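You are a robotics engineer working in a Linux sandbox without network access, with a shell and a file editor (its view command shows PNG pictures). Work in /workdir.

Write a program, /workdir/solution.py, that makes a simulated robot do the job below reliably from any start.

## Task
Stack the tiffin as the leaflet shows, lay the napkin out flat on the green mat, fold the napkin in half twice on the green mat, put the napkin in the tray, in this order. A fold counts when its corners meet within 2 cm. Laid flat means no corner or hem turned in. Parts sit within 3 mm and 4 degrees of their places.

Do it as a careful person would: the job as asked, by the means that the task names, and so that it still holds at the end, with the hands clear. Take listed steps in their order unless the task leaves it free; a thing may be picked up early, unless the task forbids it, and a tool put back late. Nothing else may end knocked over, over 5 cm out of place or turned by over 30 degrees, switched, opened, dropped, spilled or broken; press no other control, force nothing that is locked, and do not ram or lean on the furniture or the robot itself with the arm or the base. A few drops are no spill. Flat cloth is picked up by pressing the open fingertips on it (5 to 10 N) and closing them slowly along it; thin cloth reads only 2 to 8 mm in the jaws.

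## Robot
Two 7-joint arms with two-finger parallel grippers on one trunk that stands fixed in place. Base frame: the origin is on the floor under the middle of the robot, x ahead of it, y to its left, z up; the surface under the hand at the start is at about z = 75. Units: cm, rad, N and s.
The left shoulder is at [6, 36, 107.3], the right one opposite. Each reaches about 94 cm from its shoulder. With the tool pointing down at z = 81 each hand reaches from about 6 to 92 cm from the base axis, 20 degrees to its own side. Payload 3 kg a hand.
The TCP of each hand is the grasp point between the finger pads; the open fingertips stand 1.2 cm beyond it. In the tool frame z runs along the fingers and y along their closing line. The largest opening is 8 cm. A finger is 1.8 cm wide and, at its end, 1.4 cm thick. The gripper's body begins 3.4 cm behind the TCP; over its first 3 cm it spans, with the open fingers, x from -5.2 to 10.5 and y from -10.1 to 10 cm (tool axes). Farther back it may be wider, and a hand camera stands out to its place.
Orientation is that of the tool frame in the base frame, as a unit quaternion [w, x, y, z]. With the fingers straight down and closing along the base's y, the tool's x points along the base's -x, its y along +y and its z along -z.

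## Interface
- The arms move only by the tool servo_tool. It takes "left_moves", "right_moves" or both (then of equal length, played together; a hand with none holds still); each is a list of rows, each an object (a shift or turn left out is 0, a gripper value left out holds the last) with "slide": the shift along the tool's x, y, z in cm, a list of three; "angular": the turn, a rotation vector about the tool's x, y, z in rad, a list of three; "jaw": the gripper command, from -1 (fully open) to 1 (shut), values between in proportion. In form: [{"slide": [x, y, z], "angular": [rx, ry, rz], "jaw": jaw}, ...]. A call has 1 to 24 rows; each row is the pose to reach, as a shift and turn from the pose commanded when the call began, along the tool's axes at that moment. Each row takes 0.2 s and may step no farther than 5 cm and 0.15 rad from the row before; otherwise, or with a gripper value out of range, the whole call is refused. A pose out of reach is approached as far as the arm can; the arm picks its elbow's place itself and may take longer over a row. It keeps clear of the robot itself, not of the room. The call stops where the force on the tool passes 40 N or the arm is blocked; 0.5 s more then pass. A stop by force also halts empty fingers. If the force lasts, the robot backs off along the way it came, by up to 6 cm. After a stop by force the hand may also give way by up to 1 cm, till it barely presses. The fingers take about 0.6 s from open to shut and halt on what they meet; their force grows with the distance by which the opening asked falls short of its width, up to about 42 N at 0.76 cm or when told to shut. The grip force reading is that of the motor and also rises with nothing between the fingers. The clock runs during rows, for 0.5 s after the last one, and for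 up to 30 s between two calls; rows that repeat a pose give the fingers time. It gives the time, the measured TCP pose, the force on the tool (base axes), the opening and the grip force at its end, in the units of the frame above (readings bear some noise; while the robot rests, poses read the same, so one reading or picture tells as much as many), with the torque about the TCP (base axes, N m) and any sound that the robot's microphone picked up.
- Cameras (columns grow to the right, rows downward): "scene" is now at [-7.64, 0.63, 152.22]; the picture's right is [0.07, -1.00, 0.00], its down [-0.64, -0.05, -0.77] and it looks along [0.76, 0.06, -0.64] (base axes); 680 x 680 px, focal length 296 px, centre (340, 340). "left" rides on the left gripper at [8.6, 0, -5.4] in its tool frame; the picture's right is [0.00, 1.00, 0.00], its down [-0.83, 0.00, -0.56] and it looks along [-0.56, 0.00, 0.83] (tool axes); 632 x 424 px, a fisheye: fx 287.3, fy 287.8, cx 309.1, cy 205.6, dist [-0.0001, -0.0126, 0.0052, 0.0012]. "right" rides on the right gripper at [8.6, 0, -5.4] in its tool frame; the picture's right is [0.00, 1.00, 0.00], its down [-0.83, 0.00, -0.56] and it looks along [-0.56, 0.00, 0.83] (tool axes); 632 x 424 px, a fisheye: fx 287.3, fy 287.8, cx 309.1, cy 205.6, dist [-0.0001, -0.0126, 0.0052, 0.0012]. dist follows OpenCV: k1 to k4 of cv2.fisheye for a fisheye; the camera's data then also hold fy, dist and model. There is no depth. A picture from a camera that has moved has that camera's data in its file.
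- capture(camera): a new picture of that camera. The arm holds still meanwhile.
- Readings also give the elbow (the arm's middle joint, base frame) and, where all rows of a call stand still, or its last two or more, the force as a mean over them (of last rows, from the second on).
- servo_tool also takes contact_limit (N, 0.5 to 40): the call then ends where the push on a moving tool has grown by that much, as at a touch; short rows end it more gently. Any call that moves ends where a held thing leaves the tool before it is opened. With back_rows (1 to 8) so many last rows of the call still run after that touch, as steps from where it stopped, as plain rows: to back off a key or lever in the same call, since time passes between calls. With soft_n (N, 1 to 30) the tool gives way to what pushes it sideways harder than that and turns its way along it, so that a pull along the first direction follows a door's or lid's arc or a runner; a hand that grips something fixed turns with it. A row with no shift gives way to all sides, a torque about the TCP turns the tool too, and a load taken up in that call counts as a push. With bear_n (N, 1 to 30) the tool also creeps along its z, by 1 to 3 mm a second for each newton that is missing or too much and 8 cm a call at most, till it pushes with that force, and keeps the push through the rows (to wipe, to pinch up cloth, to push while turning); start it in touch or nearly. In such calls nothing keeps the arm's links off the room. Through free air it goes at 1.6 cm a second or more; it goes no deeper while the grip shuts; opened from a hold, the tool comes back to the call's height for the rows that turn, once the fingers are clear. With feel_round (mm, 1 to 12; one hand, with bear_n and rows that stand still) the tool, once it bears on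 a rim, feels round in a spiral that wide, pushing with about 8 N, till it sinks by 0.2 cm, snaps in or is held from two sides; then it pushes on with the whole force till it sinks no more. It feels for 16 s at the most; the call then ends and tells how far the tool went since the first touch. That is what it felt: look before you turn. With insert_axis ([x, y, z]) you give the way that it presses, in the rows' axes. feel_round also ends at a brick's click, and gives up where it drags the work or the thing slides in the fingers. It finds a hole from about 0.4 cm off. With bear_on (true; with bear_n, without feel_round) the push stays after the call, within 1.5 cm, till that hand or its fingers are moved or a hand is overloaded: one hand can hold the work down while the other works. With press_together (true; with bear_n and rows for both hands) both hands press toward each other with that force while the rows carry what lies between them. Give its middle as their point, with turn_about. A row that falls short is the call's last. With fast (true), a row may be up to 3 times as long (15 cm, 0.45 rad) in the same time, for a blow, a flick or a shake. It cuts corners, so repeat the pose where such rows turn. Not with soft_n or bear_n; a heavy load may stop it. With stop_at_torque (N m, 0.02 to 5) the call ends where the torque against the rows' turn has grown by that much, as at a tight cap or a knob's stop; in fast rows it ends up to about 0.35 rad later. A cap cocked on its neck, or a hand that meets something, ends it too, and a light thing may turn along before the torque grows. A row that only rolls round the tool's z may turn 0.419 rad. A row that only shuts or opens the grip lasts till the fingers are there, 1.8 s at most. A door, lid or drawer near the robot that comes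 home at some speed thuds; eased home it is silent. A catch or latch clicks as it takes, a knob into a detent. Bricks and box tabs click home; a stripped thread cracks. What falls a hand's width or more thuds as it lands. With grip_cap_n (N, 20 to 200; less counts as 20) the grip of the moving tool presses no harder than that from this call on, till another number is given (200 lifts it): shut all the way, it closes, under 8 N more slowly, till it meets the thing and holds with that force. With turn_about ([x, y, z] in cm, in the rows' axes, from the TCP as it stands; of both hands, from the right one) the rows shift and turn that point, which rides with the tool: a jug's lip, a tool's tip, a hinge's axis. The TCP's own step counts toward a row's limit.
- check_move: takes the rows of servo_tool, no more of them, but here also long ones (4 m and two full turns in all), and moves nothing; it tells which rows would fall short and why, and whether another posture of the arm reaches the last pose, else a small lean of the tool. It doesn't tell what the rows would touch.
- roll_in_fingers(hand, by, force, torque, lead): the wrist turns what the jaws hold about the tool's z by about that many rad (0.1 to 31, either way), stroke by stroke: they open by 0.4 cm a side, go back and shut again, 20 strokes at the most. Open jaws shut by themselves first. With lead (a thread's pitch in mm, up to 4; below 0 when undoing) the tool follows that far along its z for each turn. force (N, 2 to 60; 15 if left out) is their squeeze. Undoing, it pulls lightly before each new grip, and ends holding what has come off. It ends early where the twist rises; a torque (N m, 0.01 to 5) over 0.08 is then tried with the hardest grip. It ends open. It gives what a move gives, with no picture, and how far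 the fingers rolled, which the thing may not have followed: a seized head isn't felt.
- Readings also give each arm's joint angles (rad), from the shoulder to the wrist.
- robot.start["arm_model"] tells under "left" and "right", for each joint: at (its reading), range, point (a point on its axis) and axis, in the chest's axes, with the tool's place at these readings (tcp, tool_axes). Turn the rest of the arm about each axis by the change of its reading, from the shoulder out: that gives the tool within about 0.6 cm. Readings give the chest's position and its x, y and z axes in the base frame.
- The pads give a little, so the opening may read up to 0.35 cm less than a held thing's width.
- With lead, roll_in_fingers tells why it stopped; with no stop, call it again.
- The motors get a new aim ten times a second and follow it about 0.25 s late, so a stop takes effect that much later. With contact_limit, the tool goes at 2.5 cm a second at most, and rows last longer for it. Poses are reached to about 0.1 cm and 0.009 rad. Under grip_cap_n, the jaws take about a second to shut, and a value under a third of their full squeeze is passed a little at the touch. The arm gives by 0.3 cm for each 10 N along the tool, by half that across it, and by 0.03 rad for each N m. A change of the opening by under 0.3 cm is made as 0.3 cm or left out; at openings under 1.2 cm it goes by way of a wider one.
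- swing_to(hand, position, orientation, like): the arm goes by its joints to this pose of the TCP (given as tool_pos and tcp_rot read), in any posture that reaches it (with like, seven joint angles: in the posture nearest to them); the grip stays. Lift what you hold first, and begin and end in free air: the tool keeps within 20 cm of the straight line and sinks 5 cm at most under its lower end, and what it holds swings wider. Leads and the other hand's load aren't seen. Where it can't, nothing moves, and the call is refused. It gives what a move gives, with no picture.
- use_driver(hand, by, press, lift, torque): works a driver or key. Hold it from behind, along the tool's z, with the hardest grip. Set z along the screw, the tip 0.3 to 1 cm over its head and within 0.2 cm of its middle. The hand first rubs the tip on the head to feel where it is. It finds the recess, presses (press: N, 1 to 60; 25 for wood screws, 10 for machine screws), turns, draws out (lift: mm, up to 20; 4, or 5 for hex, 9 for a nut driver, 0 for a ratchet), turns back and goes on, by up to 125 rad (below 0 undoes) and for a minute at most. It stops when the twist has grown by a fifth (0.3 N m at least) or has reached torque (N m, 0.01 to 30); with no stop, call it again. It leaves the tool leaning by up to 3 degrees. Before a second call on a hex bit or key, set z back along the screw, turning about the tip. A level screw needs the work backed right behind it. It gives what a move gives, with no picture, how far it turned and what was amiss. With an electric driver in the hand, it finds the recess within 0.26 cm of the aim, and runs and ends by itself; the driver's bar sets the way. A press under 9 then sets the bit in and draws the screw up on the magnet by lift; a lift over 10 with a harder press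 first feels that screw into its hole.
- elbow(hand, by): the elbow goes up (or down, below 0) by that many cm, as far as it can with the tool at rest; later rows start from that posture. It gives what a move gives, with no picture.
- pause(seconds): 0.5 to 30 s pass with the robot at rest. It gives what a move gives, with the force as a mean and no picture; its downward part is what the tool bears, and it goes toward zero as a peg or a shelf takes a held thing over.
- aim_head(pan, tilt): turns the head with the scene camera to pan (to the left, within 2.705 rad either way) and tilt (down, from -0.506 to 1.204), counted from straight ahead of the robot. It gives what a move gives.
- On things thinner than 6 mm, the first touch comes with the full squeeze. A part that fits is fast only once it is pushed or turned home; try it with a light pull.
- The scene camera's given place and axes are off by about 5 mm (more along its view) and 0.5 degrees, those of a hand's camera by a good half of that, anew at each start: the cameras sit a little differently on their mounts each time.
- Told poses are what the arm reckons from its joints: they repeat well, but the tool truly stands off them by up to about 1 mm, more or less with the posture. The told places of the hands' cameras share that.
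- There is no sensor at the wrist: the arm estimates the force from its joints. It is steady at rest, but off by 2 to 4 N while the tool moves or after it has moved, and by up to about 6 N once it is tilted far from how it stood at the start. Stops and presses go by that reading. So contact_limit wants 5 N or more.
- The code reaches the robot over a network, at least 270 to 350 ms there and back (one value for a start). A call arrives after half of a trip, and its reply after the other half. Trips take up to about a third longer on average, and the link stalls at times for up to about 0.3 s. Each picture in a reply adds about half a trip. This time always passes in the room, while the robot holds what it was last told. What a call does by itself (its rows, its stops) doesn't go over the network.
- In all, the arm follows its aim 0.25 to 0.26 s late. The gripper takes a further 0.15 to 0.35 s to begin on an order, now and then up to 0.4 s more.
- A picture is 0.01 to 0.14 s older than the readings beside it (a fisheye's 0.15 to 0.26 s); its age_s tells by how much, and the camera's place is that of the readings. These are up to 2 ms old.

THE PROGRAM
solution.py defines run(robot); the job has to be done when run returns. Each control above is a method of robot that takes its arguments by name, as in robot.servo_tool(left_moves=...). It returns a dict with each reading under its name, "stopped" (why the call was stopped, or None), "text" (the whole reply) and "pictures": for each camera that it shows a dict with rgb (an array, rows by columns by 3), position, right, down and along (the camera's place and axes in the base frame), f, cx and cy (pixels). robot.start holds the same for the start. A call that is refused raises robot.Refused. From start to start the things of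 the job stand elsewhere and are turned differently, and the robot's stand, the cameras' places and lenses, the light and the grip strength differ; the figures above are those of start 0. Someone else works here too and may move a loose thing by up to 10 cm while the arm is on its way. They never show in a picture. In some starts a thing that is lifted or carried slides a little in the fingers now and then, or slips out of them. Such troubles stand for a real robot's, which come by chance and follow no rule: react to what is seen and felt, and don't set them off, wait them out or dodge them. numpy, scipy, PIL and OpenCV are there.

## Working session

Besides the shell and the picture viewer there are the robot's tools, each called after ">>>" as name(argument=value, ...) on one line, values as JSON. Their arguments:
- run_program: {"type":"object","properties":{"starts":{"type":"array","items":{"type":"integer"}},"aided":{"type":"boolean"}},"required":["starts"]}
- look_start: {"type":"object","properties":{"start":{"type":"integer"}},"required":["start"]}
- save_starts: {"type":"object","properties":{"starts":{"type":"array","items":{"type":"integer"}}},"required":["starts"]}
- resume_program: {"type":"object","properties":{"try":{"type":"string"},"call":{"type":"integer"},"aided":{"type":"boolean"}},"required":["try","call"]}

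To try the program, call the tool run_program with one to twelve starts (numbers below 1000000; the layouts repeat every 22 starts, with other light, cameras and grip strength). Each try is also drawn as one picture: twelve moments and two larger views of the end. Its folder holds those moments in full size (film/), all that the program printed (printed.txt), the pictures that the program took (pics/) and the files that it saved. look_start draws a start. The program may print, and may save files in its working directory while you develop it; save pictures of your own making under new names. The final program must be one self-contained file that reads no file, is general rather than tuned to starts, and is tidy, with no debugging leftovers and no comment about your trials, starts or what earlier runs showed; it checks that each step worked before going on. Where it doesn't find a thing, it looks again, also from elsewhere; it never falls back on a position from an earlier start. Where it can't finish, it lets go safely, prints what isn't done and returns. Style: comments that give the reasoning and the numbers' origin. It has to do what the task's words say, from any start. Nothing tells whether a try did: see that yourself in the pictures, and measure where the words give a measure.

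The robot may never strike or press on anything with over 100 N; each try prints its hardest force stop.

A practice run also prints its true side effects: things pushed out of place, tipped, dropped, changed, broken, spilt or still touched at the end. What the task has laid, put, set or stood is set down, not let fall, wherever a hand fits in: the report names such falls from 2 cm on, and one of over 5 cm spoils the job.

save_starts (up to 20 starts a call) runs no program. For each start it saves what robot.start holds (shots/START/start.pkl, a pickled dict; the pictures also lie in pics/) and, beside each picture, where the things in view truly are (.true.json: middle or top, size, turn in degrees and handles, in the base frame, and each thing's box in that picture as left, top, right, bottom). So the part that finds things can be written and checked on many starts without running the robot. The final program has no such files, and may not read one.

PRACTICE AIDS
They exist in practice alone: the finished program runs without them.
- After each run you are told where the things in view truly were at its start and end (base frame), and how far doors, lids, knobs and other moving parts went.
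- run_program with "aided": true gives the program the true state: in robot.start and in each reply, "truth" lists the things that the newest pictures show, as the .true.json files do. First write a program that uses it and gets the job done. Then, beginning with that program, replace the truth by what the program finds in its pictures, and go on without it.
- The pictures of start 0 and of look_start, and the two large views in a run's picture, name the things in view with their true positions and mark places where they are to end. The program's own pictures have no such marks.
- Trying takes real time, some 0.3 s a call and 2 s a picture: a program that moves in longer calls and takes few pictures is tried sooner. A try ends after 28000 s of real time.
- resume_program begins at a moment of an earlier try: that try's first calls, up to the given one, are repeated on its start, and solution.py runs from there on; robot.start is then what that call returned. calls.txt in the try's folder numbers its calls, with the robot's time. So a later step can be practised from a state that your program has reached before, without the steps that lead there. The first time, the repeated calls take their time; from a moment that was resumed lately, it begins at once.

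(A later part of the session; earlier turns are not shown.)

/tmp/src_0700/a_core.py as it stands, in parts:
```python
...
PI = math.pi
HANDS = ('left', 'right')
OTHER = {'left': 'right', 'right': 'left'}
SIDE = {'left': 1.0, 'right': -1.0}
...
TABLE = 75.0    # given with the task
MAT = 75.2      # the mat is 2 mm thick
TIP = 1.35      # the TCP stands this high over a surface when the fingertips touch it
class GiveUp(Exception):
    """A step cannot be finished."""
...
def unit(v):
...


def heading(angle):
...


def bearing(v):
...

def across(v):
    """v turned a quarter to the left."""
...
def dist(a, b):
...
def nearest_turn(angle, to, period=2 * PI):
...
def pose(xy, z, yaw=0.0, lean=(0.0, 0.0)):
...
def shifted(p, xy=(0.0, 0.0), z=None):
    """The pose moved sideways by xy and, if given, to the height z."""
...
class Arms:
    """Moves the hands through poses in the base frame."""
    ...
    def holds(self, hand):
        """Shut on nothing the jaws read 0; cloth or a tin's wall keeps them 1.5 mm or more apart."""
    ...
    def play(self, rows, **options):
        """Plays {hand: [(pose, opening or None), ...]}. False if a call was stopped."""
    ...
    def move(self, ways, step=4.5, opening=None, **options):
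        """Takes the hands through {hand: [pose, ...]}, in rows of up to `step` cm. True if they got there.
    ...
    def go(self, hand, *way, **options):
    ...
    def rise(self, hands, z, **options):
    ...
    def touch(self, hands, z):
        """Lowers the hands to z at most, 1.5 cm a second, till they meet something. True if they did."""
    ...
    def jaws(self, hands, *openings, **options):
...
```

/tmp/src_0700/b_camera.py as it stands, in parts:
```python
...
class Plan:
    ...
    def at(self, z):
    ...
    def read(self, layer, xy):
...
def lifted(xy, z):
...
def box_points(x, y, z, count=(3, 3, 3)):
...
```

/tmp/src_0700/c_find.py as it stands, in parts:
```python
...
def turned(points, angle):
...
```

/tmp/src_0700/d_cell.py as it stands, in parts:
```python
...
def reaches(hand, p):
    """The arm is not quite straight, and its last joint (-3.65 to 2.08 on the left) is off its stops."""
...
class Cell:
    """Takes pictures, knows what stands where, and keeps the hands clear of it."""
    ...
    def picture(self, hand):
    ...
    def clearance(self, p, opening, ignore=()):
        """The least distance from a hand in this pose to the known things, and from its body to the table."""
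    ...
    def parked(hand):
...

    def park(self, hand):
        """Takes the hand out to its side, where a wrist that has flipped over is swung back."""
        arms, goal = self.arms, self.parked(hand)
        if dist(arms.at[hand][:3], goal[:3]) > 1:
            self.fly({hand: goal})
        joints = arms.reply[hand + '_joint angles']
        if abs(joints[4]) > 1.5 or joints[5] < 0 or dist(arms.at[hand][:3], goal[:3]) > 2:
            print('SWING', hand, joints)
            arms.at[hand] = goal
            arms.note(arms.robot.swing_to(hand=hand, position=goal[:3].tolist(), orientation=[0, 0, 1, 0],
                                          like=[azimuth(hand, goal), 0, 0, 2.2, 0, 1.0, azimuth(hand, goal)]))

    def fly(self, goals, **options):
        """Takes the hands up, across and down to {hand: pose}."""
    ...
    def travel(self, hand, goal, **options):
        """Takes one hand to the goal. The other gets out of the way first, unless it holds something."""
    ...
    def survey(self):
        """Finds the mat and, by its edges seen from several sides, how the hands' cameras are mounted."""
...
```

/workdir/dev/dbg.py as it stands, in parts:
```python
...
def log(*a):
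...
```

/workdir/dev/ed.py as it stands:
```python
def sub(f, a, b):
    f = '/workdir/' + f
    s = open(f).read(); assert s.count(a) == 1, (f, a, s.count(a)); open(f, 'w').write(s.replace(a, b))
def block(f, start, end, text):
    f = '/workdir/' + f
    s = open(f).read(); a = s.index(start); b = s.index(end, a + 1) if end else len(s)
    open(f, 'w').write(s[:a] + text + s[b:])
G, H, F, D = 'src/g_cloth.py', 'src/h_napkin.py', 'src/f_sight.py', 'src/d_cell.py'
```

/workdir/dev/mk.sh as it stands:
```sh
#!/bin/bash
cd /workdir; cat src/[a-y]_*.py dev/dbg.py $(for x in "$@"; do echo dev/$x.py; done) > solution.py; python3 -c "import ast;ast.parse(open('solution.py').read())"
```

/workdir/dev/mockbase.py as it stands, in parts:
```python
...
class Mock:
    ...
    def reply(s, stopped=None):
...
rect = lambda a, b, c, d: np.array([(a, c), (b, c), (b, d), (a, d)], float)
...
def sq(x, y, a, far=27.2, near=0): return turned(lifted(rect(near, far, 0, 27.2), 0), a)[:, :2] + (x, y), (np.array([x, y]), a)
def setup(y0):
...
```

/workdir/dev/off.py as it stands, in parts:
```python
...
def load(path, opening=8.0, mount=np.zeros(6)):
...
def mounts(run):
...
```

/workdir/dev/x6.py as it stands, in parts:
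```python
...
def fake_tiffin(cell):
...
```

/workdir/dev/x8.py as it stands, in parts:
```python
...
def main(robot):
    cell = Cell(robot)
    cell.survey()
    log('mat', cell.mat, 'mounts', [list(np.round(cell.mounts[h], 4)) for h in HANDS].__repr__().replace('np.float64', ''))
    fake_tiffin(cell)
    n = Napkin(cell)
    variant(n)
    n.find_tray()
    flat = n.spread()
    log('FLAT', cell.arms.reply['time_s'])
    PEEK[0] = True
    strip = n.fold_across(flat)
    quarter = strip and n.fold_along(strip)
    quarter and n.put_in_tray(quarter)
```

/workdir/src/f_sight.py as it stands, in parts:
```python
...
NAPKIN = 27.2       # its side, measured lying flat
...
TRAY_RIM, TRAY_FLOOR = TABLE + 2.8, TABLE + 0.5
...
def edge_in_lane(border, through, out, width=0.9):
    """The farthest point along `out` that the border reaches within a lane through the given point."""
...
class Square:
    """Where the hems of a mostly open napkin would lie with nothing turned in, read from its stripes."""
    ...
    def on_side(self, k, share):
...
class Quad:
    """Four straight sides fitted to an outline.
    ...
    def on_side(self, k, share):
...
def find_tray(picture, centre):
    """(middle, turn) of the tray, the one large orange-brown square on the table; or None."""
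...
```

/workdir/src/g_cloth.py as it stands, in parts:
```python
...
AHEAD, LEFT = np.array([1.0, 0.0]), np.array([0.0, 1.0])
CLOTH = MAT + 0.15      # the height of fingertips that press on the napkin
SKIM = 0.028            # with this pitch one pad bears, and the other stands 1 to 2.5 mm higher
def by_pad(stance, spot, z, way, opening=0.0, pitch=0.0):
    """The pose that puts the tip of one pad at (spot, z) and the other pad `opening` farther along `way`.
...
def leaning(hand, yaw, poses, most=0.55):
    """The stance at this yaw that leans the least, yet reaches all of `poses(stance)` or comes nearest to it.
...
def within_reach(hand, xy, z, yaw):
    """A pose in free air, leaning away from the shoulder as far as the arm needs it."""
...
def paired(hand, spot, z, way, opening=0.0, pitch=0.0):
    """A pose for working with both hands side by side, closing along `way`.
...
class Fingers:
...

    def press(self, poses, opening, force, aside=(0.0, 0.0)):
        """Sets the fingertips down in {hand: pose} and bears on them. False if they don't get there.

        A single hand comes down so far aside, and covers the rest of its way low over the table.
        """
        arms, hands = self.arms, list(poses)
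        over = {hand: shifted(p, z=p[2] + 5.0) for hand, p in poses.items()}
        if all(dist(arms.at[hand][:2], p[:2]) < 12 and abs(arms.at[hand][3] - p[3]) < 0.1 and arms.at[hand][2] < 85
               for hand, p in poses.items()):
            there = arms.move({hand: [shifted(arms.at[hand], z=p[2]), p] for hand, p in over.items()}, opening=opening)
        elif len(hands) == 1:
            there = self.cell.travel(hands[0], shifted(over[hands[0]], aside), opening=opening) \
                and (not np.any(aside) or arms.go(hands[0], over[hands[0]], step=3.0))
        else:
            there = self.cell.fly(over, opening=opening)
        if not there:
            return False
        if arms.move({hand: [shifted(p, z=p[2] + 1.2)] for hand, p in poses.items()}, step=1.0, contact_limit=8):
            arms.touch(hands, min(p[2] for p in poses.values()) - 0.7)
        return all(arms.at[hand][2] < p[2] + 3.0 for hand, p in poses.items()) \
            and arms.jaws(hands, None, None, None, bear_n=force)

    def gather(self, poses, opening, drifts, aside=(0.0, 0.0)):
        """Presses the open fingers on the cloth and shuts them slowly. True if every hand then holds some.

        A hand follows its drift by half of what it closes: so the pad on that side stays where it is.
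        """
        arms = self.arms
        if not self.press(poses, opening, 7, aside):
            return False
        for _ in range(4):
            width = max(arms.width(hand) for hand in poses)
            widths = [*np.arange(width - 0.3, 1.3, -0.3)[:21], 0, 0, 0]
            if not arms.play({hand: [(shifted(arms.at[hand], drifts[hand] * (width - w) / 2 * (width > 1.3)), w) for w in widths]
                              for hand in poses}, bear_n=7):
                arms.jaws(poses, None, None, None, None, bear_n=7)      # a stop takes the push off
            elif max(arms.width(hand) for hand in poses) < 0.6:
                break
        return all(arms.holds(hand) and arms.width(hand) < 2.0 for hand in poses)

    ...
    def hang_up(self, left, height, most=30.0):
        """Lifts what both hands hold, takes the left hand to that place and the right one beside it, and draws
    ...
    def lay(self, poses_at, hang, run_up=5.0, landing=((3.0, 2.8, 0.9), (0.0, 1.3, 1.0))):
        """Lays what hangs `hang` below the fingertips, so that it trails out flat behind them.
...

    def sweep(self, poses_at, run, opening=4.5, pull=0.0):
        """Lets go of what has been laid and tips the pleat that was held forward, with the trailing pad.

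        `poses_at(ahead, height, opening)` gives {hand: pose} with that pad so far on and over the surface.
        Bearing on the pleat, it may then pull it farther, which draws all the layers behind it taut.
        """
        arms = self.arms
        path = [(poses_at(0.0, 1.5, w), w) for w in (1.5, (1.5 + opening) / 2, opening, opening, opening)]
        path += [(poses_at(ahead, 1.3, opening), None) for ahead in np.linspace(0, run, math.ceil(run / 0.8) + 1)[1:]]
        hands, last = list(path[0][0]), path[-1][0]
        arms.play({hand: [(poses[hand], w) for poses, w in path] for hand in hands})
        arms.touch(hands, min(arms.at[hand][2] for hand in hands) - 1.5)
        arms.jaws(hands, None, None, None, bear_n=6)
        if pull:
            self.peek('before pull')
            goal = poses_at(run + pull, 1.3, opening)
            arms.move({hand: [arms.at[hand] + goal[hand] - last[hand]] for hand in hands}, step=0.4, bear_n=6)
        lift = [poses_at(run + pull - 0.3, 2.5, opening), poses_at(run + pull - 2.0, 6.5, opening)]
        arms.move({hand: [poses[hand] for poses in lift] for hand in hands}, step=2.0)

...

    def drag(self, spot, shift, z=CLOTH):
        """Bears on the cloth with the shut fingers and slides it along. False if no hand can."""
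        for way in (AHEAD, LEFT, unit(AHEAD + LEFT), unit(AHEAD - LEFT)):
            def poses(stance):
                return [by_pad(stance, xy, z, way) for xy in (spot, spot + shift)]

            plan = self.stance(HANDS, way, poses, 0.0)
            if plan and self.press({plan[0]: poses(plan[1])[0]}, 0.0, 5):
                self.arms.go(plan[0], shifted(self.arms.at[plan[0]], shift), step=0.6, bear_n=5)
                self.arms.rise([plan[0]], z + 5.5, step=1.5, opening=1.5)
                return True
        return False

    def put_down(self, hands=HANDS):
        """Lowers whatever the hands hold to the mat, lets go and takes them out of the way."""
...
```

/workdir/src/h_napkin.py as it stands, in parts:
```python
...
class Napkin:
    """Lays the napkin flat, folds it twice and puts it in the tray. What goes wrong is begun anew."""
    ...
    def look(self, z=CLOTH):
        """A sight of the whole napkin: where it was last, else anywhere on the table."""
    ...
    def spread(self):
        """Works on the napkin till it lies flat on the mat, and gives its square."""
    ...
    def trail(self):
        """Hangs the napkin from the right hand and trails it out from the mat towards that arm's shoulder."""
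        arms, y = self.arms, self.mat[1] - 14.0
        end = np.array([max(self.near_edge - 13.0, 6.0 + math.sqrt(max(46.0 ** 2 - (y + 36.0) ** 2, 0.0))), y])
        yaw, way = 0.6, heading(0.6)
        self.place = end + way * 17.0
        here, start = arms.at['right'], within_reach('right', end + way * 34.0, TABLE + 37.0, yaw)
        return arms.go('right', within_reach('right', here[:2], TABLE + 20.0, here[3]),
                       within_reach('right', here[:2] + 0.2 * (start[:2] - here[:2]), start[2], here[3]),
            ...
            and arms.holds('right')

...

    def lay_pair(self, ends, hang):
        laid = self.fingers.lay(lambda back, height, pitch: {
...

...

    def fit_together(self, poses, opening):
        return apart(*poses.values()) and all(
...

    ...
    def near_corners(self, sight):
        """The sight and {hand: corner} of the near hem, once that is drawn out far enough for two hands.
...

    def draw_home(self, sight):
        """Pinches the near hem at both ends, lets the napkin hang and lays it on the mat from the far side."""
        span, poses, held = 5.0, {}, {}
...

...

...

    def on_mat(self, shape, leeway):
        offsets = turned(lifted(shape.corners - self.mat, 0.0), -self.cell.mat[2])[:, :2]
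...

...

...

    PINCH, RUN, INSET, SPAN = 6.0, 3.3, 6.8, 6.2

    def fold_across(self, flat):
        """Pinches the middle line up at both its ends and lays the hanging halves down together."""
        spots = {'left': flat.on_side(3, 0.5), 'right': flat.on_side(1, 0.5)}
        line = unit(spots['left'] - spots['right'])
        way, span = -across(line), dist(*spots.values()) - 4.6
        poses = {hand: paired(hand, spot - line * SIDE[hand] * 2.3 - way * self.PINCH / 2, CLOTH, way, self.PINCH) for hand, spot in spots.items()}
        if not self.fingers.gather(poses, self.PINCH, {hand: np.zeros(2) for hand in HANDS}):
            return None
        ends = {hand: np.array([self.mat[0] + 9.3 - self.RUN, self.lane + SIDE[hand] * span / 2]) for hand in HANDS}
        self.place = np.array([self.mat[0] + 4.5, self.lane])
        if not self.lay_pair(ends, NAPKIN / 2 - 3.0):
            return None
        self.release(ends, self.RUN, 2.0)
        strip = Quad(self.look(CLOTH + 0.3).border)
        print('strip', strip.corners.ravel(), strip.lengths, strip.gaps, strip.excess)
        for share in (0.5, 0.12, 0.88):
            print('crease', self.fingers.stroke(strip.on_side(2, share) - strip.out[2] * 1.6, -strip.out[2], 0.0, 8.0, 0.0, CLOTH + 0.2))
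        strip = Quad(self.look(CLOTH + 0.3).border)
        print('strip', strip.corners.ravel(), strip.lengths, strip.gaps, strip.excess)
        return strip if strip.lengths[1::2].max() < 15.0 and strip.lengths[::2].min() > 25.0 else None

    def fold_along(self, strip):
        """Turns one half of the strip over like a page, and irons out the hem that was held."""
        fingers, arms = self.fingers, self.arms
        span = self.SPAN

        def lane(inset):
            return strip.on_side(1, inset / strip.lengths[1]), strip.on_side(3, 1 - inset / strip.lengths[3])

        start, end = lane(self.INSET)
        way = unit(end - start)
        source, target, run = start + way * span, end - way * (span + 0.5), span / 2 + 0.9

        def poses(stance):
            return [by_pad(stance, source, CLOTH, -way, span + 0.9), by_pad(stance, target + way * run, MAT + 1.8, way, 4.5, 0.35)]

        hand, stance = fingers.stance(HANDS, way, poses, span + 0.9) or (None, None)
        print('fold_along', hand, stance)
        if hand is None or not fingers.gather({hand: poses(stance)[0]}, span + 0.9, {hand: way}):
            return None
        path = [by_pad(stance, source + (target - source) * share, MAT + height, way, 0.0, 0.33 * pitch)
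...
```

```bash
cd /workdir && cp -r src /tmp/src_0840 && cat > /tmp/e.py <<'EOF'
exec(open('/workdir/dev/ed.py').read())
block(G, "    def sweep(self", "    def drag(self", '''    def sweep(self, poses_at, run, opening=4.5):
        """Lets go of what has been laid and tips the pleat that was held forward, with the trailing pad.

        `poses_at(ahead, height, opening)` gives {hand: pose} with that pad so far on and over the surface.
        """
        arms = self.arms
        path = [(poses_at(0.0, 1.5, w), w) for w in (1.5, (1.5 + opening) / 2, opening, opening, opening)]
        path += [(poses_at(ahead, 1.3, opening), None) for ahead in np.linspace(0, run, math.ceil(run / 0.8) + 1)[1:]]
        hands = list(path[0][0])
        arms.play({hand: [(poses[hand], w) for poses, w in path] for hand in hands})
        arms.touch(hands, min(arms.at[hand][2] for hand in hands) - 1.5)
        arms.jaws(hands, None, None, None, bear_n=6)
        lift = [poses_at(run - 0.3, 2.5, opening), poses_at(run - 2.0, 6.5, opening)]
        arms.move({hand: [poses[hand] for poses in lift] for hand in hands}, step=2.0)

    def open_on(self, poses_at, first, last):
        """Sets the fingertips down and opens them from one width to another; `poses_at(opening)` gives {hand: pose}."""
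        arms, start = self.arms, poses_at(first)
        if not self.press(start, first, 6):
            return False
        # The jaws follow their orders two rows later than the arm, so the arm gets its own that much later.
        widths = [*np.arange(max(first + 0.5, 1.3), last, 0.5), last, last, last]
        path = [poses_at(late) for late in [first, first] + widths]
        arms.play({hand: [(arms.at[hand] + poses[hand] - p, w) for poses, w in zip(path, widths)]
                   for hand, p in start.items()}, bear_n=6)
        arms.rise(start, max(p[2] for p in start.values()) + 4.3, step=1.5)
        return True

    def stroke(self, pin, way, first, last, pitch=0.0, z=CLOTH):
        """Pins the cloth with one pad and strokes it along `way` with the other, from one opening to another.

        Level, the stroking pad draws a pleat out. With a slight pitch it skims over flat cloth,
        so that it can't drag that along, and turns over only what lies folded back or stands up.
        """
        plan = self.stance(HANDS, way, lambda stance: [by_pad(stance, pin, z, way, w, pitch) for w in (first, last)], last)
        return bool(plan) and self.open_on(lambda w: {plan[0]: by_pad(plan[1], pin, z, way, w, pitch)}, first, last)

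    def dab(self, spot, way, opening, z, slant):
        """Presses a fold down with both pads. They come in at a slant, so that it rolls outwards and not back."""
        def poses(stance):
            return [by_pad(stance, spot - way * opening / 2, z, way, opening)]

        plan = self.stance(HANDS, way, poses, opening)
        if plan:
            arms, hand, p = self.arms, plan[0], poses(plan[1])[0]
            if self.approach({hand: shifted(p, -slant, p[2] + 4.5)}, opening):
                arms.go(hand, shifted(p, -slant, p[2] + 2.0), shifted(p, z=p[2] + 0.5), step=0.8)
                arms.touch([hand], p[2] - 1.0)
                arms.jaws([hand], None, None, None, bear_n=8)
                arms.rise([hand], p[2] + 4.5, step=1.5)

''')
block(G, "    def press(self", "    def gather(self", '''    def approach(self, over, opening, aside=(0.0, 0.0)):
        """Takes the hands to {hand: pose}, a little over the cloth: straight there if they are near, else from above.

        A single hand may come down so far aside, and cover the rest of its way low over the table.
        """
        arms, hand = self.arms, next(iter(over))
        if all(dist(arms.at[hand][:2], p[:2]) < 15 and abs(arms.at[hand][3] - p[3]) < 0.1 and arms.at[hand][2] < 85
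               for hand, p in over.items()) and (len(over) > 1 or self.cell.out_of_the_way(OTHER[hand])):
            return arms.move({hand: [shifted(arms.at[hand], z=p[2]), p] for hand, p in over.items()}, opening=opening)
        if len(over) > 1:
            return self.cell.fly(over, opening=opening)
        return self.cell.travel(hand, shifted(over[hand], aside), opening=opening) \\
            and (not np.any(aside) or arms.go(hand, over[hand], step=3.0))

    def press(self, poses, opening, force, aside=(0.0, 0.0)):
        """Sets the fingertips down in {hand: pose} and bears on them. False if they don't get there."""
        arms, hands = self.arms, list(poses)
        if not self.approach({hand: shifted(p, z=p[2] + 5.0) for hand, p in poses.items()}, opening, aside):
            return False
        if arms.move({hand: [shifted(p, z=p[2] + 1.2)] for hand, p in poses.items()}, step=1.0, contact_limit=8):
            arms.touch(hands, min(p[2] for p in poses.values()) - 0.7)
        return all(arms.at[hand][2] < p[2] + 3.0 for hand, p in poses.items()) \\
            and arms.jaws(hands, None, None, None, bear_n=force)

''')
sub(D, '''    def park(self, hand):''', '''    def out_of_the_way(self, hand):
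        return dist(self.arms.at[hand][:3], self.parked(hand)[:3]) < 2

    def park(self, hand):''')
sub(H, "        arms, y = self.arms, self.mat[1] - 14.0\n", "        arms, y = self.arms, max(self.mat[1] - 14.0, -16.5)     # farther right the left hand doesn't reach its tail\n")
block(H, "    def lay_pair(self", "    def fit_together", '''    def lay_pair(self, ends, hang, way=AHEAD, run_up=5.0):
        def poses_at(back, height, pitch):
            low = {hand: paired(hand, end - way * back, MAT + height, way, 0.0, 0.33 * pitch) for hand, end in ends.items()}
            return low if height < 6 or way[0] > 0 else {hand: within_reach(hand, p[:2], p[2], p[3]) for hand, p in low.items()}

        return ends if self.fingers.lay(poses_at, hang, run_up) else {}

    def release(self, ends, run, way=AHEAD):
        if ends:
            self.fingers.sweep(lambda ahead, height, opening: {
                hand: paired(hand, end + way * ahead, MAT + height, way, opening, 0.35) for hand, end in ends.items()}, run, 3.5)

''')
sub(H, "    def on_mat(self", '''    SPAN, DIP, RUN = 5.0, 0.0, 3.6

    def draw_home(self, sight):
        """Takes the near hem at both ends, lets the napkin hang and lays it on the mat from the far side."""
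        span, poses, fingers = self.SPAN, {}, self.fingers
        sight, corners = self.near_corners(sight)
        line = unit(corners['left'] - corners['right'])
        out = across(line)
        for hand, corner in corners.items():
            edge = edge_in_lane(sight.border, corner - line * SIDE[hand] * 2.2, out)
            poses[hand] = paired(hand, edge - out * span, CLOTH, out, span + 0.9, -self.DIP)
        print('draw_home', corners)
        if not self.fit_together(poses, span + 0.9):
            return False
        if not fingers.gather(poses, span + 0.9, {hand: -out for hand in HANDS}):
            return True
        hang, left = NAPKIN - span, np.array([self.near_edge + 8.0, self.mat[1] + 10.0])
        apart_by = fingers.hang_up(left, hang + 4.0, NAPKIN - 4.2)
        ends = {hand: np.array([self.near_edge + 2.0 + span, left[1] - apart_by * (hand == 'right')]) for hand in HANDS}
        self.place = self.mat + (-1.0, -1.5)
        if self.lay_pair(ends, hang, -AHEAD, 1.8):
            self.release(ends, self.RUN, -AHEAD)
            fingers.open_on(lambda opening: {hand: paired(hand, end + AHEAD * (8.0 - span), CLOTH, -AHEAD, opening, SKIM)
                                             for hand, end in ends.items()}, 0.0, 8.0)
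        return True

    def on_mat(self''')
sub(H, '''    def draw_home(self, sight):
        """Pinches the near''', '''    def draw_home_pinched(self, sight):
        """Pinches the near''')
block(H, "    PINCH, RUN, INSET, SPAN", None, '''    def fold_across(self, flat):
        """Pinches the middle line up at both its ends and lays the hanging halves down together."""
        spots = {'left': flat.on_side(3, 0.5), 'right': flat.on_side(1, 0.5)}
        line = unit(spots['left'] - spots['right'])
        way, span = -across(line), dist(*spots.values()) - 4.6
        poses = {hand: paired(hand, spot - line * SIDE[hand] * 2.3 - way * 2.6, CLOTH, way, 5.2) for hand, spot in spots.items()}
        if not self.fingers.gather(poses, 5.2, {hand: np.zeros(2) for hand in HANDS}):
            return None
        x = self.mat[0] + 9.0
        ends = {hand: np.array([x, self.lane + SIDE[hand] * span / 2]) for hand in HANDS}
        self.place = np.array([x - 4.5, self.lane])
        if not self.lay_pair(ends, NAPKIN / 2 - 2.6):
            return None
        self.release(ends, 1.0)
        for y in (-6.8, 6.8):
            self.fingers.dab(np.array([x + 1.5, self.lane + y]), LEFT, 5.4, CLOTH + 0.1, AHEAD * 0.8)
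        strip = Quad(self.look(CLOTH + 0.3).border)
        print('strip', strip.corners.ravel(), strip.lengths, strip.gaps, strip.excess)
        return strip if strip.lengths[1::2].max() < 15.0 and strip.lengths[::2].min() > 25.0 else None

    def fold_along(self, strip):
        """Turns the left half of the strip over like a page, and strokes out the end that was held."""
        fingers, arms, span = self.fingers, self.arms, 6.2

        def lane(inset):
            return strip.on_side(3, 1 - inset / strip.lengths[3]), strip.on_side(1, inset / strip.lengths[1])

        start, end = lane(6.8)
        way = unit(end - start)
        source, target = start + way * span, end - way * (span + 0.5)

        def poses(stance):
            return [by_pad(stance, source, CLOTH, -way, span + 0.9, -0.025), by_pad(stance, target + way * 4.0, MAT + 1.8, way, 4.5, 0.35)]

        hand, stance = fingers.stance(HANDS, way, poses, span + 0.9) or (None, None)
        print('fold_along', hand, stance)
        if hand is None or not fingers.gather({hand: poses(stance)[0]}, span + 0.9, {hand: way}):
            return None
        path = [by_pad(stance, source + (target - source) * share, MAT + height, way, 0.0, 0.33 * pitch)
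                for share, height, pitch in ((0.03, 2, 0), (0.25, 7, 0.2), (0.65, 7, 0.8), (0.92, 3.5, 1), (1, 2, 1))]
        if not (arms.go(hand, *path, step=1.5) and arms.holds(hand)):
            return None
        fingers.sweep(lambda ahead, height, opening: {
            hand: by_pad(stance, target + way * ahead, MAT + 0.4 + height, way, opening, 0.35)}, 4.0)
        self.place = end - way * 7.0
        for inset in (2.3, 10.0):
            fingers.stroke(lane(inset)[1] - way * 8.3, way, 0.0, 8.0, SKIM, CLOTH + 0.4)
        fingers.dab(end - way * 11.7, across(way), 7.0, CLOTH + 0.4, way * 0.3)
        quarter = Quad(self.look(CLOTH + 0.6).border)
        print('quarter', quarter.corners.ravel(), quarter.lengths, quarter.gaps, quarter.excess)
        return quarter if quarter.lengths.max() < 16.0 else None

    # ------------------------------------------------------------ into the tray

    def tow_plan(self, edge, out):
        """(hand, poses, direction at the end) for taking an edge and towing it over the rim; or None.

        The way bends with a radius of 7.5 till it heads for the rim, and crosses that squarely.
        """
        (middle, turn), spot, plans = self.tray, edge - out * 5.0, []
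        for hand, bend, half_turns in itertools.product(HANDS, (1, -1), (-1, 0, 1)):
            way = heading(nearest_turn(turn, bearing(middle - edge - across(out) * bend * 15.0), PI / 2))
            spots, course, entry = [spot + out * 1.5], bearing(out), middle - way * 14.0
            while dist(spots[-1], entry) > 1.5 and (spots[-1] - entry) @ way < math.inf and len(spots) < 40:
                course += bend * min((bend * (bearing(entry - spots[-1]) - course) + 1.0) % (2 * PI) - 1.0, 1.5 / 7.5)
                spots.append(spots[-1] + heading(course) * 1.5)
            spots += [middle + way * ahead for ahead in np.arange(-12.5, 2.6, 1.5)]

            def poses(stance):
                return [by_pad(stance, spot, CLOTH + 0.4, out, 5.9, -0.06)]

            path = poses(leaning(hand, nearest_turn(bearing(out) + PI / 2, 0, PI) + half_turns * PI, poses))
            tail = spot - out * 5.5
            for xy in spots:
                # The hand turns with the napkin, whose drag acts about 5.5 behind it.
                tail = xy - unit(xy - tail) * 5.5
                path.append(within_reach(hand, xy, TRAY_RIM + 1.2 + TIP, nearest_turn(bearing(xy - tail) + PI / 2, path[-1][3], PI)))
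            if len(spots) < 50 and all(reaches(hand, p) and self.cell.clearance(p, 1.0, ('tray',)) > 0.3 for p in path):
                plans.append((max(np.linalg.norm(p[4:]) for p in path) + 0.02 * len(path), hand, path, way))
        return min(plans, key=lambda plan: plan[0])[1:] if plans else None

    def put_in_tray(self, quarter):
        """Tows the folded napkin over the rim by its last fold. Hung up, its layers would fan out."""
        fingers, arms = self.fingers, self.arms
        self.find_tray()
        middle, out = self.tray[0], quarter.out[3]
        hand, path, way = self.tow_plan(quarter.on_side(3, 0.5), out) or (None,) * 3
        print('tow', hand, path and len(path), path and path[0], way)
        if hand is None or not fingers.gather({hand: path[0]}, 5.9, {hand: -out}):
            return False
        if not (arms.go(hand, *path[1:], step=1.6) and arms.holds(hand)):
            return False
        stance, self.place = pose((0, 0), 0, nearest_turn(bearing(way) + PI / 2, path[-1][3], PI)), middle
        arms.go(hand, by_pad(stance, middle + way * 3.8, TRAY_FLOOR + 1.8, way), by_pad(stance, middle + way * 3.3, TRAY_FLOOR + 0.7, way), step=1.0)
        arms.jaws([hand], 1.5, 2.5, 2.5, 2.5)
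        arms.rise([hand], TABLE + 8, step=1.5)
        laid = Quad(self.look(TRAY_FLOOR + 0.8).border)
        print('laid', laid.corners.ravel(), laid.lengths, laid.gaps, laid.excess, self.tray)
        return True
''')
sub(H, " and (spots[-1] - entry) @ way < math.inf", "")
EOF
python3 /tmp/e.py && cat > dev/m2.py <<'EOF'
exec(open('/workdir/dev/mockbase.py').read())
print = lambda *a: None
for y0 in (2.5, -7.5, 12.5, 22.5):
    m, cell, n = setup(y0)
    m.poly, m.square = sq(52.5, y0 - 14, -0.15, 24)
    n.find_tray()
    m.poly, m.square = sq(51.2, y0 - 15.1, 0); s = n.look(); Q = Square(s)
    m.stage = 'home'; _print('home', n.draw_home(s)); n.fingers.put_down()
    m.stage = 'fold1'; m.poly = rect(64.7, 78.0, n.lane - 13.6, n.lane + 13.6); strip = n.fold_across(Q)
    m.stage = 'fold2'; m.poly = rect(64.7, 78.0, n.lane - 13.6, n.lane - 0.6); q = n.fold_along(strip); _print(q is not None)
    for tx, ty, tt in ((52, -30, -0.54), (62, -36.5, 0.4), (52, -36.5, 0.4), (62, -30, -0.54), (52, -33, 0.4), (62, -33, -0.54)):
        n.tray = np.array([tx, y0 + ty]), tt; p = n.tow_plan(q.on_side(3, 0.5), q.out[3])
        _print('   ', p and (p[0], len(p[1]), p[1][0][3].round(1), p[1][-1][3].round(1), p[2].round(1), max(np.linalg.norm(x[4:]) for x in p[1]).round(2)), end='')
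    m.stage = 'tray'; _print(n.put_in_tray(q))
    _print(y0, 't', round(m.t))
    for k, v in m.worst.items(): _print('   ', k, v)
EOF
python3 dev/m2.py 2>&1 | sed 's/np.float64//g; s/array//g' | cut -c1-420
```

```text
home True
True
    ('right', 35, (0.0), (2.6), ([-0.5, -0.9]), (0.06))    None    ('left', 40, (-3.1), (0.3), ([ 0.4, -0.9]), (0.55))    ('left', 40, (-3.1), (-0.4), ([-0.5, -0.9]), (0.45))    ('left', 38, (-3.1), (0.3), ([ 0.4, -0.9]), (0.3))    ('left', 41, (-3.1), (-0.4), ([-0.5, -0.9]), (0.75))True
2.5 t 281
home True
True
    ('right', 35, (0.0), (2.6), ([-0.5, -0.9]), (0.06))    None    None    None    None    NoneTrue
-7.5 t 251
home True
True
    ('left', 35, (-3.1), (-0.5), ([-0.5, -0.9]), (0.06))    ('left', 39, (-3.1), (0.4), ([ 0.4, -0.9]), (0.4))    ('left', 40, (-3.1), (0.3), ([ 0.4, -0.9]), (0.06))    ('left', 40, (-3.1), (-0.4), ([-0.5, -0.9]), (0.06))    ('left', 38, (-3.1), (0.3), ([ 0.4, -0.9]), (0.06))    ('left', 41, (-3.1), (-0.4), ([-0.5, -0.9]), (0.15))True
12.5 t 272
home True
True
    ('left', 35, (-3.1), (-0.5), ([-0.5, -0.9]), (0.06))    ('left', 39, (-3.1), (0.4), ([ 0.4, -0.9]), (0.06))    ('left', 40, (-3.1), (0.3), ([ 0.4, -0.9]), (0.06))    ('left', 40, (-3.1), (-0.4), ([-0.5, -0.9]), (0.06))    ('left', 38, (-3.1), (0.3), ([ 0.4, -0.9]), (0.06))    ('left', 41, (-3.1), (-0.4), ([-0.5, -0.9]), (0.06))True
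22.5 t 278
```

```bash
cd /workdir && cat > /tmp/e.py <<'EOF'
exec(open('/workdir/dev/ed.py').read())
block(H, "    def tow_plan(self", None, '''    def tow_path(self, hand, take, out, way, bend):
        """The poses from taking an edge that faces `out` till it is set down in the tray, heading along `way`.

        The path bends with a radius of 7.5 till it heads for the rim. The hand turns with the napkin,
        whose drag acts about 5.5 behind it.
        """
        middle, spot = self.tray[0], take[:2] - out * 2.95
        spots, course, entry = [spot + out * 1.5], bearing(out), middle - way * 14.0
        while dist(spots[-1], entry) > 1.5 and len(spots) < 60:
            course += bend * min((bend * (bearing(entry - spots[-1]) - course) + 1.0) % (2 * PI) - 1.0, 1.5 / 7.5)
            spots.append(spots[-1] + heading(course) * 1.5)
        path, tail = [take], spot - out * 5.5
        for xy in spots + [middle + way * ahead for ahead in np.arange(-12.5, 2.6, 1.5)]:
            tail = xy - unit(xy - tail) * 5.5
            path.append(within_reach(hand, xy, TRAY_RIM + 1.2 + TIP, nearest_turn(bearing(xy - tail) + PI / 2, path[-1][3], PI)))
        return path + [within_reach(hand, middle + way * ahead, TRAY_FLOOR + TIP + height, path[-1][3])
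                       for ahead, height in ((3.8, 1.7), (3.3, 0.6))]

    def tow_plan(self, edge, out):
        """(hand, poses) for the shortest tow that keeps the fingers upright and crosses a rim squarely; or None."""
        def poses(stance):
            return [by_pad(stance, edge - out * 5.0, CLOTH + 0.4, out, 5.9, -0.06)]

        (middle, turn), best, least = self.tray, None, 3.0
        for hand, half_turns, bend, skew in itertools.product(HANDS, (-1, 0, 1), (1, -1), (0.0, 0.2, -0.2, 0.4, -0.4)):
            take = poses(leaning(hand, nearest_turn(bearing(out) + PI / 2, 0, PI) + half_turns * PI, poses))[0]
            if reaches(hand, take):
                way = heading(nearest_turn(turn, bearing(middle - edge - across(out) * bend * 15.0), PI / 2) + skew)
                path = self.tow_path(hand, take, out, way, bend)
                cost = 2 * max(np.linalg.norm(p[4:]) for p in path) + 0.03 * len(path) + abs(skew)
                if cost < least and all(reaches(hand, p) and self.cell.clearance(p, 2.5) > 0.3 for p in path[::-1]):
                    best, least = (hand, path), cost
        return best

    def put_in_tray(self, quarter):
        """Tows the folded napkin over the rim by its last fold. Hung up, its layers would fan out."""
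        fingers, arms = self.fingers, self.arms
        self.find_tray()
        out = quarter.out[3]
        hand, path = self.tow_plan(quarter.on_side(3, 0.5), out) or (None, None)
        print('tow', hand, path and (len(path), path[0], path[-1]))
        if hand is None or not fingers.gather({hand: path[0]}, 5.9, {hand: -out}):
            return False
        if not (arms.go(hand, *path[1:-2], step=1.6) and arms.holds(hand)):
            return False
        self.place = self.tray[0]
        arms.go(hand, *path[-2:], step=1.0)
        arms.jaws([hand], 1.5, 2.5, 2.5, 2.5)
        arms.rise([hand], TABLE + 8, step=1.5)
        laid = Quad(self.look(TRAY_FLOOR + 0.8).border)
        print('laid', laid.corners.ravel(), laid.lengths, laid.gaps, laid.excess, self.tray)
        return True
''')
EOF
python3 /tmp/e.py && cat > dev/m3.py <<'EOF'
exec(open('/workdir/dev/mockbase.py').read())
import time
for L in range(22):
    o = {}
    for f in ('scene', 'left', 'right'):
        for t in json.load(open(f'/workdir/shots/{L}/pics/000_{f}.true.json'))['things']: o[t['name']] = t
    mat = o['green mat']; y0 = mat.get('centre', mat.get('top'))[1]; tr = o['tray']; c = tr.get('centre', tr.get('top'))
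    turn = [v for k, v in tr.items() if 'turn' in k or 'yaw' in k][0]
    m, cell, n = setup(y0)
    n.tray = np.array(c[:2]), nearest_turn(math.radians(turn), 0, PI / 2)
    rim = box_points((-10.2, 10.2), (-10.2, 10.2), (TRAY_RIM, TRAY_RIM), (15, 15, 1)); rim = rim[np.abs(rim[:, :2]).max(1) > 10]
    cell.obstacles['tray'] = turned(rim, n.tray[1]) + lifted(n.tray[0], 0.0)
    t0 = time.time(); p = n.tow_plan(np.array([71.3, n.lane - 0.6]), LEFT)
    print(L, y0, n.tray[0], round(n.tray[1], 2), p and (p[0], len(p[1]), 'skew %.2f' % nearest_turn(p[1][-1][3] - n.tray[1], 0, PI / 2), 'lean %.2f' % max(np.linalg.norm(x[4:]) for x in p[1])), round(time.time() - t0, 1))
EOF
python3 dev/m3.py
```

```text
0 2.5 [ 56.5 -30. ] -0.28 ('right', 38, 'skew 0.03', 'lean 0.06') 0.2
1 -7.5 [ 60.5 -39.4] -0.05 ('right', 38, 'skew 0.02', 'lean 0.06') 0.3
2 2.5 [ 59.4 -30.8] -0.31 ('right', 40, 'skew 0.06', 'lean 0.06') 0.2
3 2.5 [ 59.9 -28.2] -0.03 ('right', 37, 'skew 0.02', 'lean 0.06') 0.2
4 2.5 [ 54.6 -29.9] -0.1 ('right', 38, 'skew -0.00', 'lean 0.06') 0.2
5 2.5 [ 60.7 -29.5] -0.16 ('right', 39, 'skew 0.04', 'lean 0.06') 0.2
6 12.5 [ 58.6 -17.7] 0.05 ('left', 36, 'skew -0.01', 'lean 0.06') 0.2
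7 12.5 [ 52.4 -21.6] -0.49 ('left', 40, 'skew 0.04', 'lean 0.06') 0.2
8 2.5 [ 61.4 -33.6] 0.05 ('right', 40, 'skew 0.01', 'lean 0.06') 0.2
9 12.5 [ 60.3 -21.1] -0.16 ('right', 39, 'skew 0.04', 'lean 0.10') 0.2
10 2.5 [ 56.2 -30.4] -0.12 ('right', 38, 'skew 0.01', 'lean 0.06') 0.2
11 12.5 [ 61.3 -19. ] 0.1 ('right', 37, 'skew 0.00', 'lean 0.10') 0.2
12 12.5 [ 57.9 -19.8] -0.12 ('left', 38, 'skew 0.02', 'lean 0.06') 0.2
13 2.5 [ 57.4 -31.5] 0.33 ('right', 39, 'skew -0.22', 'lean 0.06') 0.2
14 2.5 [ 60.8 -32.6] 0.23 ('right', 40, 'skew -0.19', 'lean 0.06') 0.3
15 2.5 [ 60.7 -30.2] 0.28 ('right', 38, 'skew -0.20', 'lean 0.06') 0.2
16 12.5 [ 60.8 -19.5] -0.1 ('right', 38, 'skew 0.03', 'lean 0.10') 0.2
17 2.5 [ 54.1 -32.7] -0.14 ('right', 39, 'skew 0.00', 'lean 0.06') 0.2
18 12.5 [ 61.6 -19.5] 0.19 ('right', 38, 'skew -0.01', 'lean 0.10') 0.2
19 22.5 [ 54.8 -12.6] -0.54 ('left', 41, 'skew 0.06', 'lean 0.06') 0.1
20 12.5 [ 53.6 -18.1] -0.05 ('left', 36, 'skew -0.02', 'lean 0.06') 0.2
21 2.5 [ 58.2 -30.9] 0.4 ('right', 38, 'skew -0.23', 'lean 0.06') 0.2
```

```bash
cd /workdir && cat > dev/x8.py <<'EOF'
import os, re
LIMIT = 560
m = re.search(r'start(\d+)', os.getcwd()); START = int(m[1]) if m else 0
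def peek(self, tag):
    log('   @', tag)
    self.cell.picture(min(HANDS, key=lambda h: self.arms.at[h][2] + 0.1 * abs(self.arms.at[h][1])))
def peeking(cls, name):
    f = getattr(cls, name)
    def g(self, *a, **k):
        r = f(self, *a, **k)
        if PEEK[0]: peek(self, name)
        return r
    setattr(cls, name, g)
PEEK = [False]
for n in ('gather', 'sweep', 'lay'): peeking(Fingers, n)
def staged(name, on, margin):
    f = getattr(Napkin, name)
    def g(self, *a, **k):
        if self.arms.reply['time_s'] > LIMIT - margin: raise GiveUp('time')
        PEEK[0] = on
        return f(self, *a, **k)
    setattr(Napkin, name, g)
for a in (('open_up', False, 200), ('draw_home', True, 70), ('turn_over', True, 70), ('smooth', False, 0), ('fold_across', True, 40), ('fold_along', True, -20), ('put_in_tray', True, -60)): staged(*a)
_note2 = Arms.note
def note2(self, r):
    if 'meet the other' in r['text'] or 'leant' in r['text']:
        for h in HANDS: log('   joints', h[0], r[h + '_tool_pos'], r[h + '_joint angles'], r[h + '_elbow'])
    return _note2(self, r)
Arms.note = note2
def main(robot):
    cell = Cell(robot)
    cell.survey()
    log('mat', cell.mat, 'mounts', [list(np.round(cell.mounts[h], 4)) for h in HANDS].__repr__().replace('np.float64', ''))
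    fake_tiffin(cell)
    n = Napkin(cell)
    n.SPAN, n.RUN = (4.5, 3.3) if START % 2 else (6.0, 4.0)
    n.DIP = 0.02 if START % 4 > 1 else 0.0
    log('VARIANT', n.SPAN, n.DIP)
    n.find_tray()
    flat = n.spread()
    log('FLAT', cell.arms.reply['time_s'])
    strip = n.fold_across(flat)
    quarter = strip and n.fold_along(strip)
    quarter and n.put_in_tray(quarter)
EOF
dev/mk.sh x6 x8 && python3 dev/m2.py 2>&1 | tail -3 | cut -c1-200
```

```text
    _print('   ', p and (p[0], len(p[1]), p[1][0][3].round(1), p[1][-1][3].round(1), p[2].round(1), max(np.linalg.norm(x[4:]) for x in p[1]).round(2)), end='')
                                                                                     ~^^^
IndexError: tuple index out of range
```

```bash
cd /workdir && sed -i '/for tx, ty, tt in/,+2d' dev/m2.py && python3 dev/m2.py 2>&1 | tail -22 | cut -c1-200
```

```text
home True
True
True
2.5 t 281
home True
True
True
-7.5 t 252
home True
True
True
12.5 t 272
home True
True
True
22.5 t 277
```

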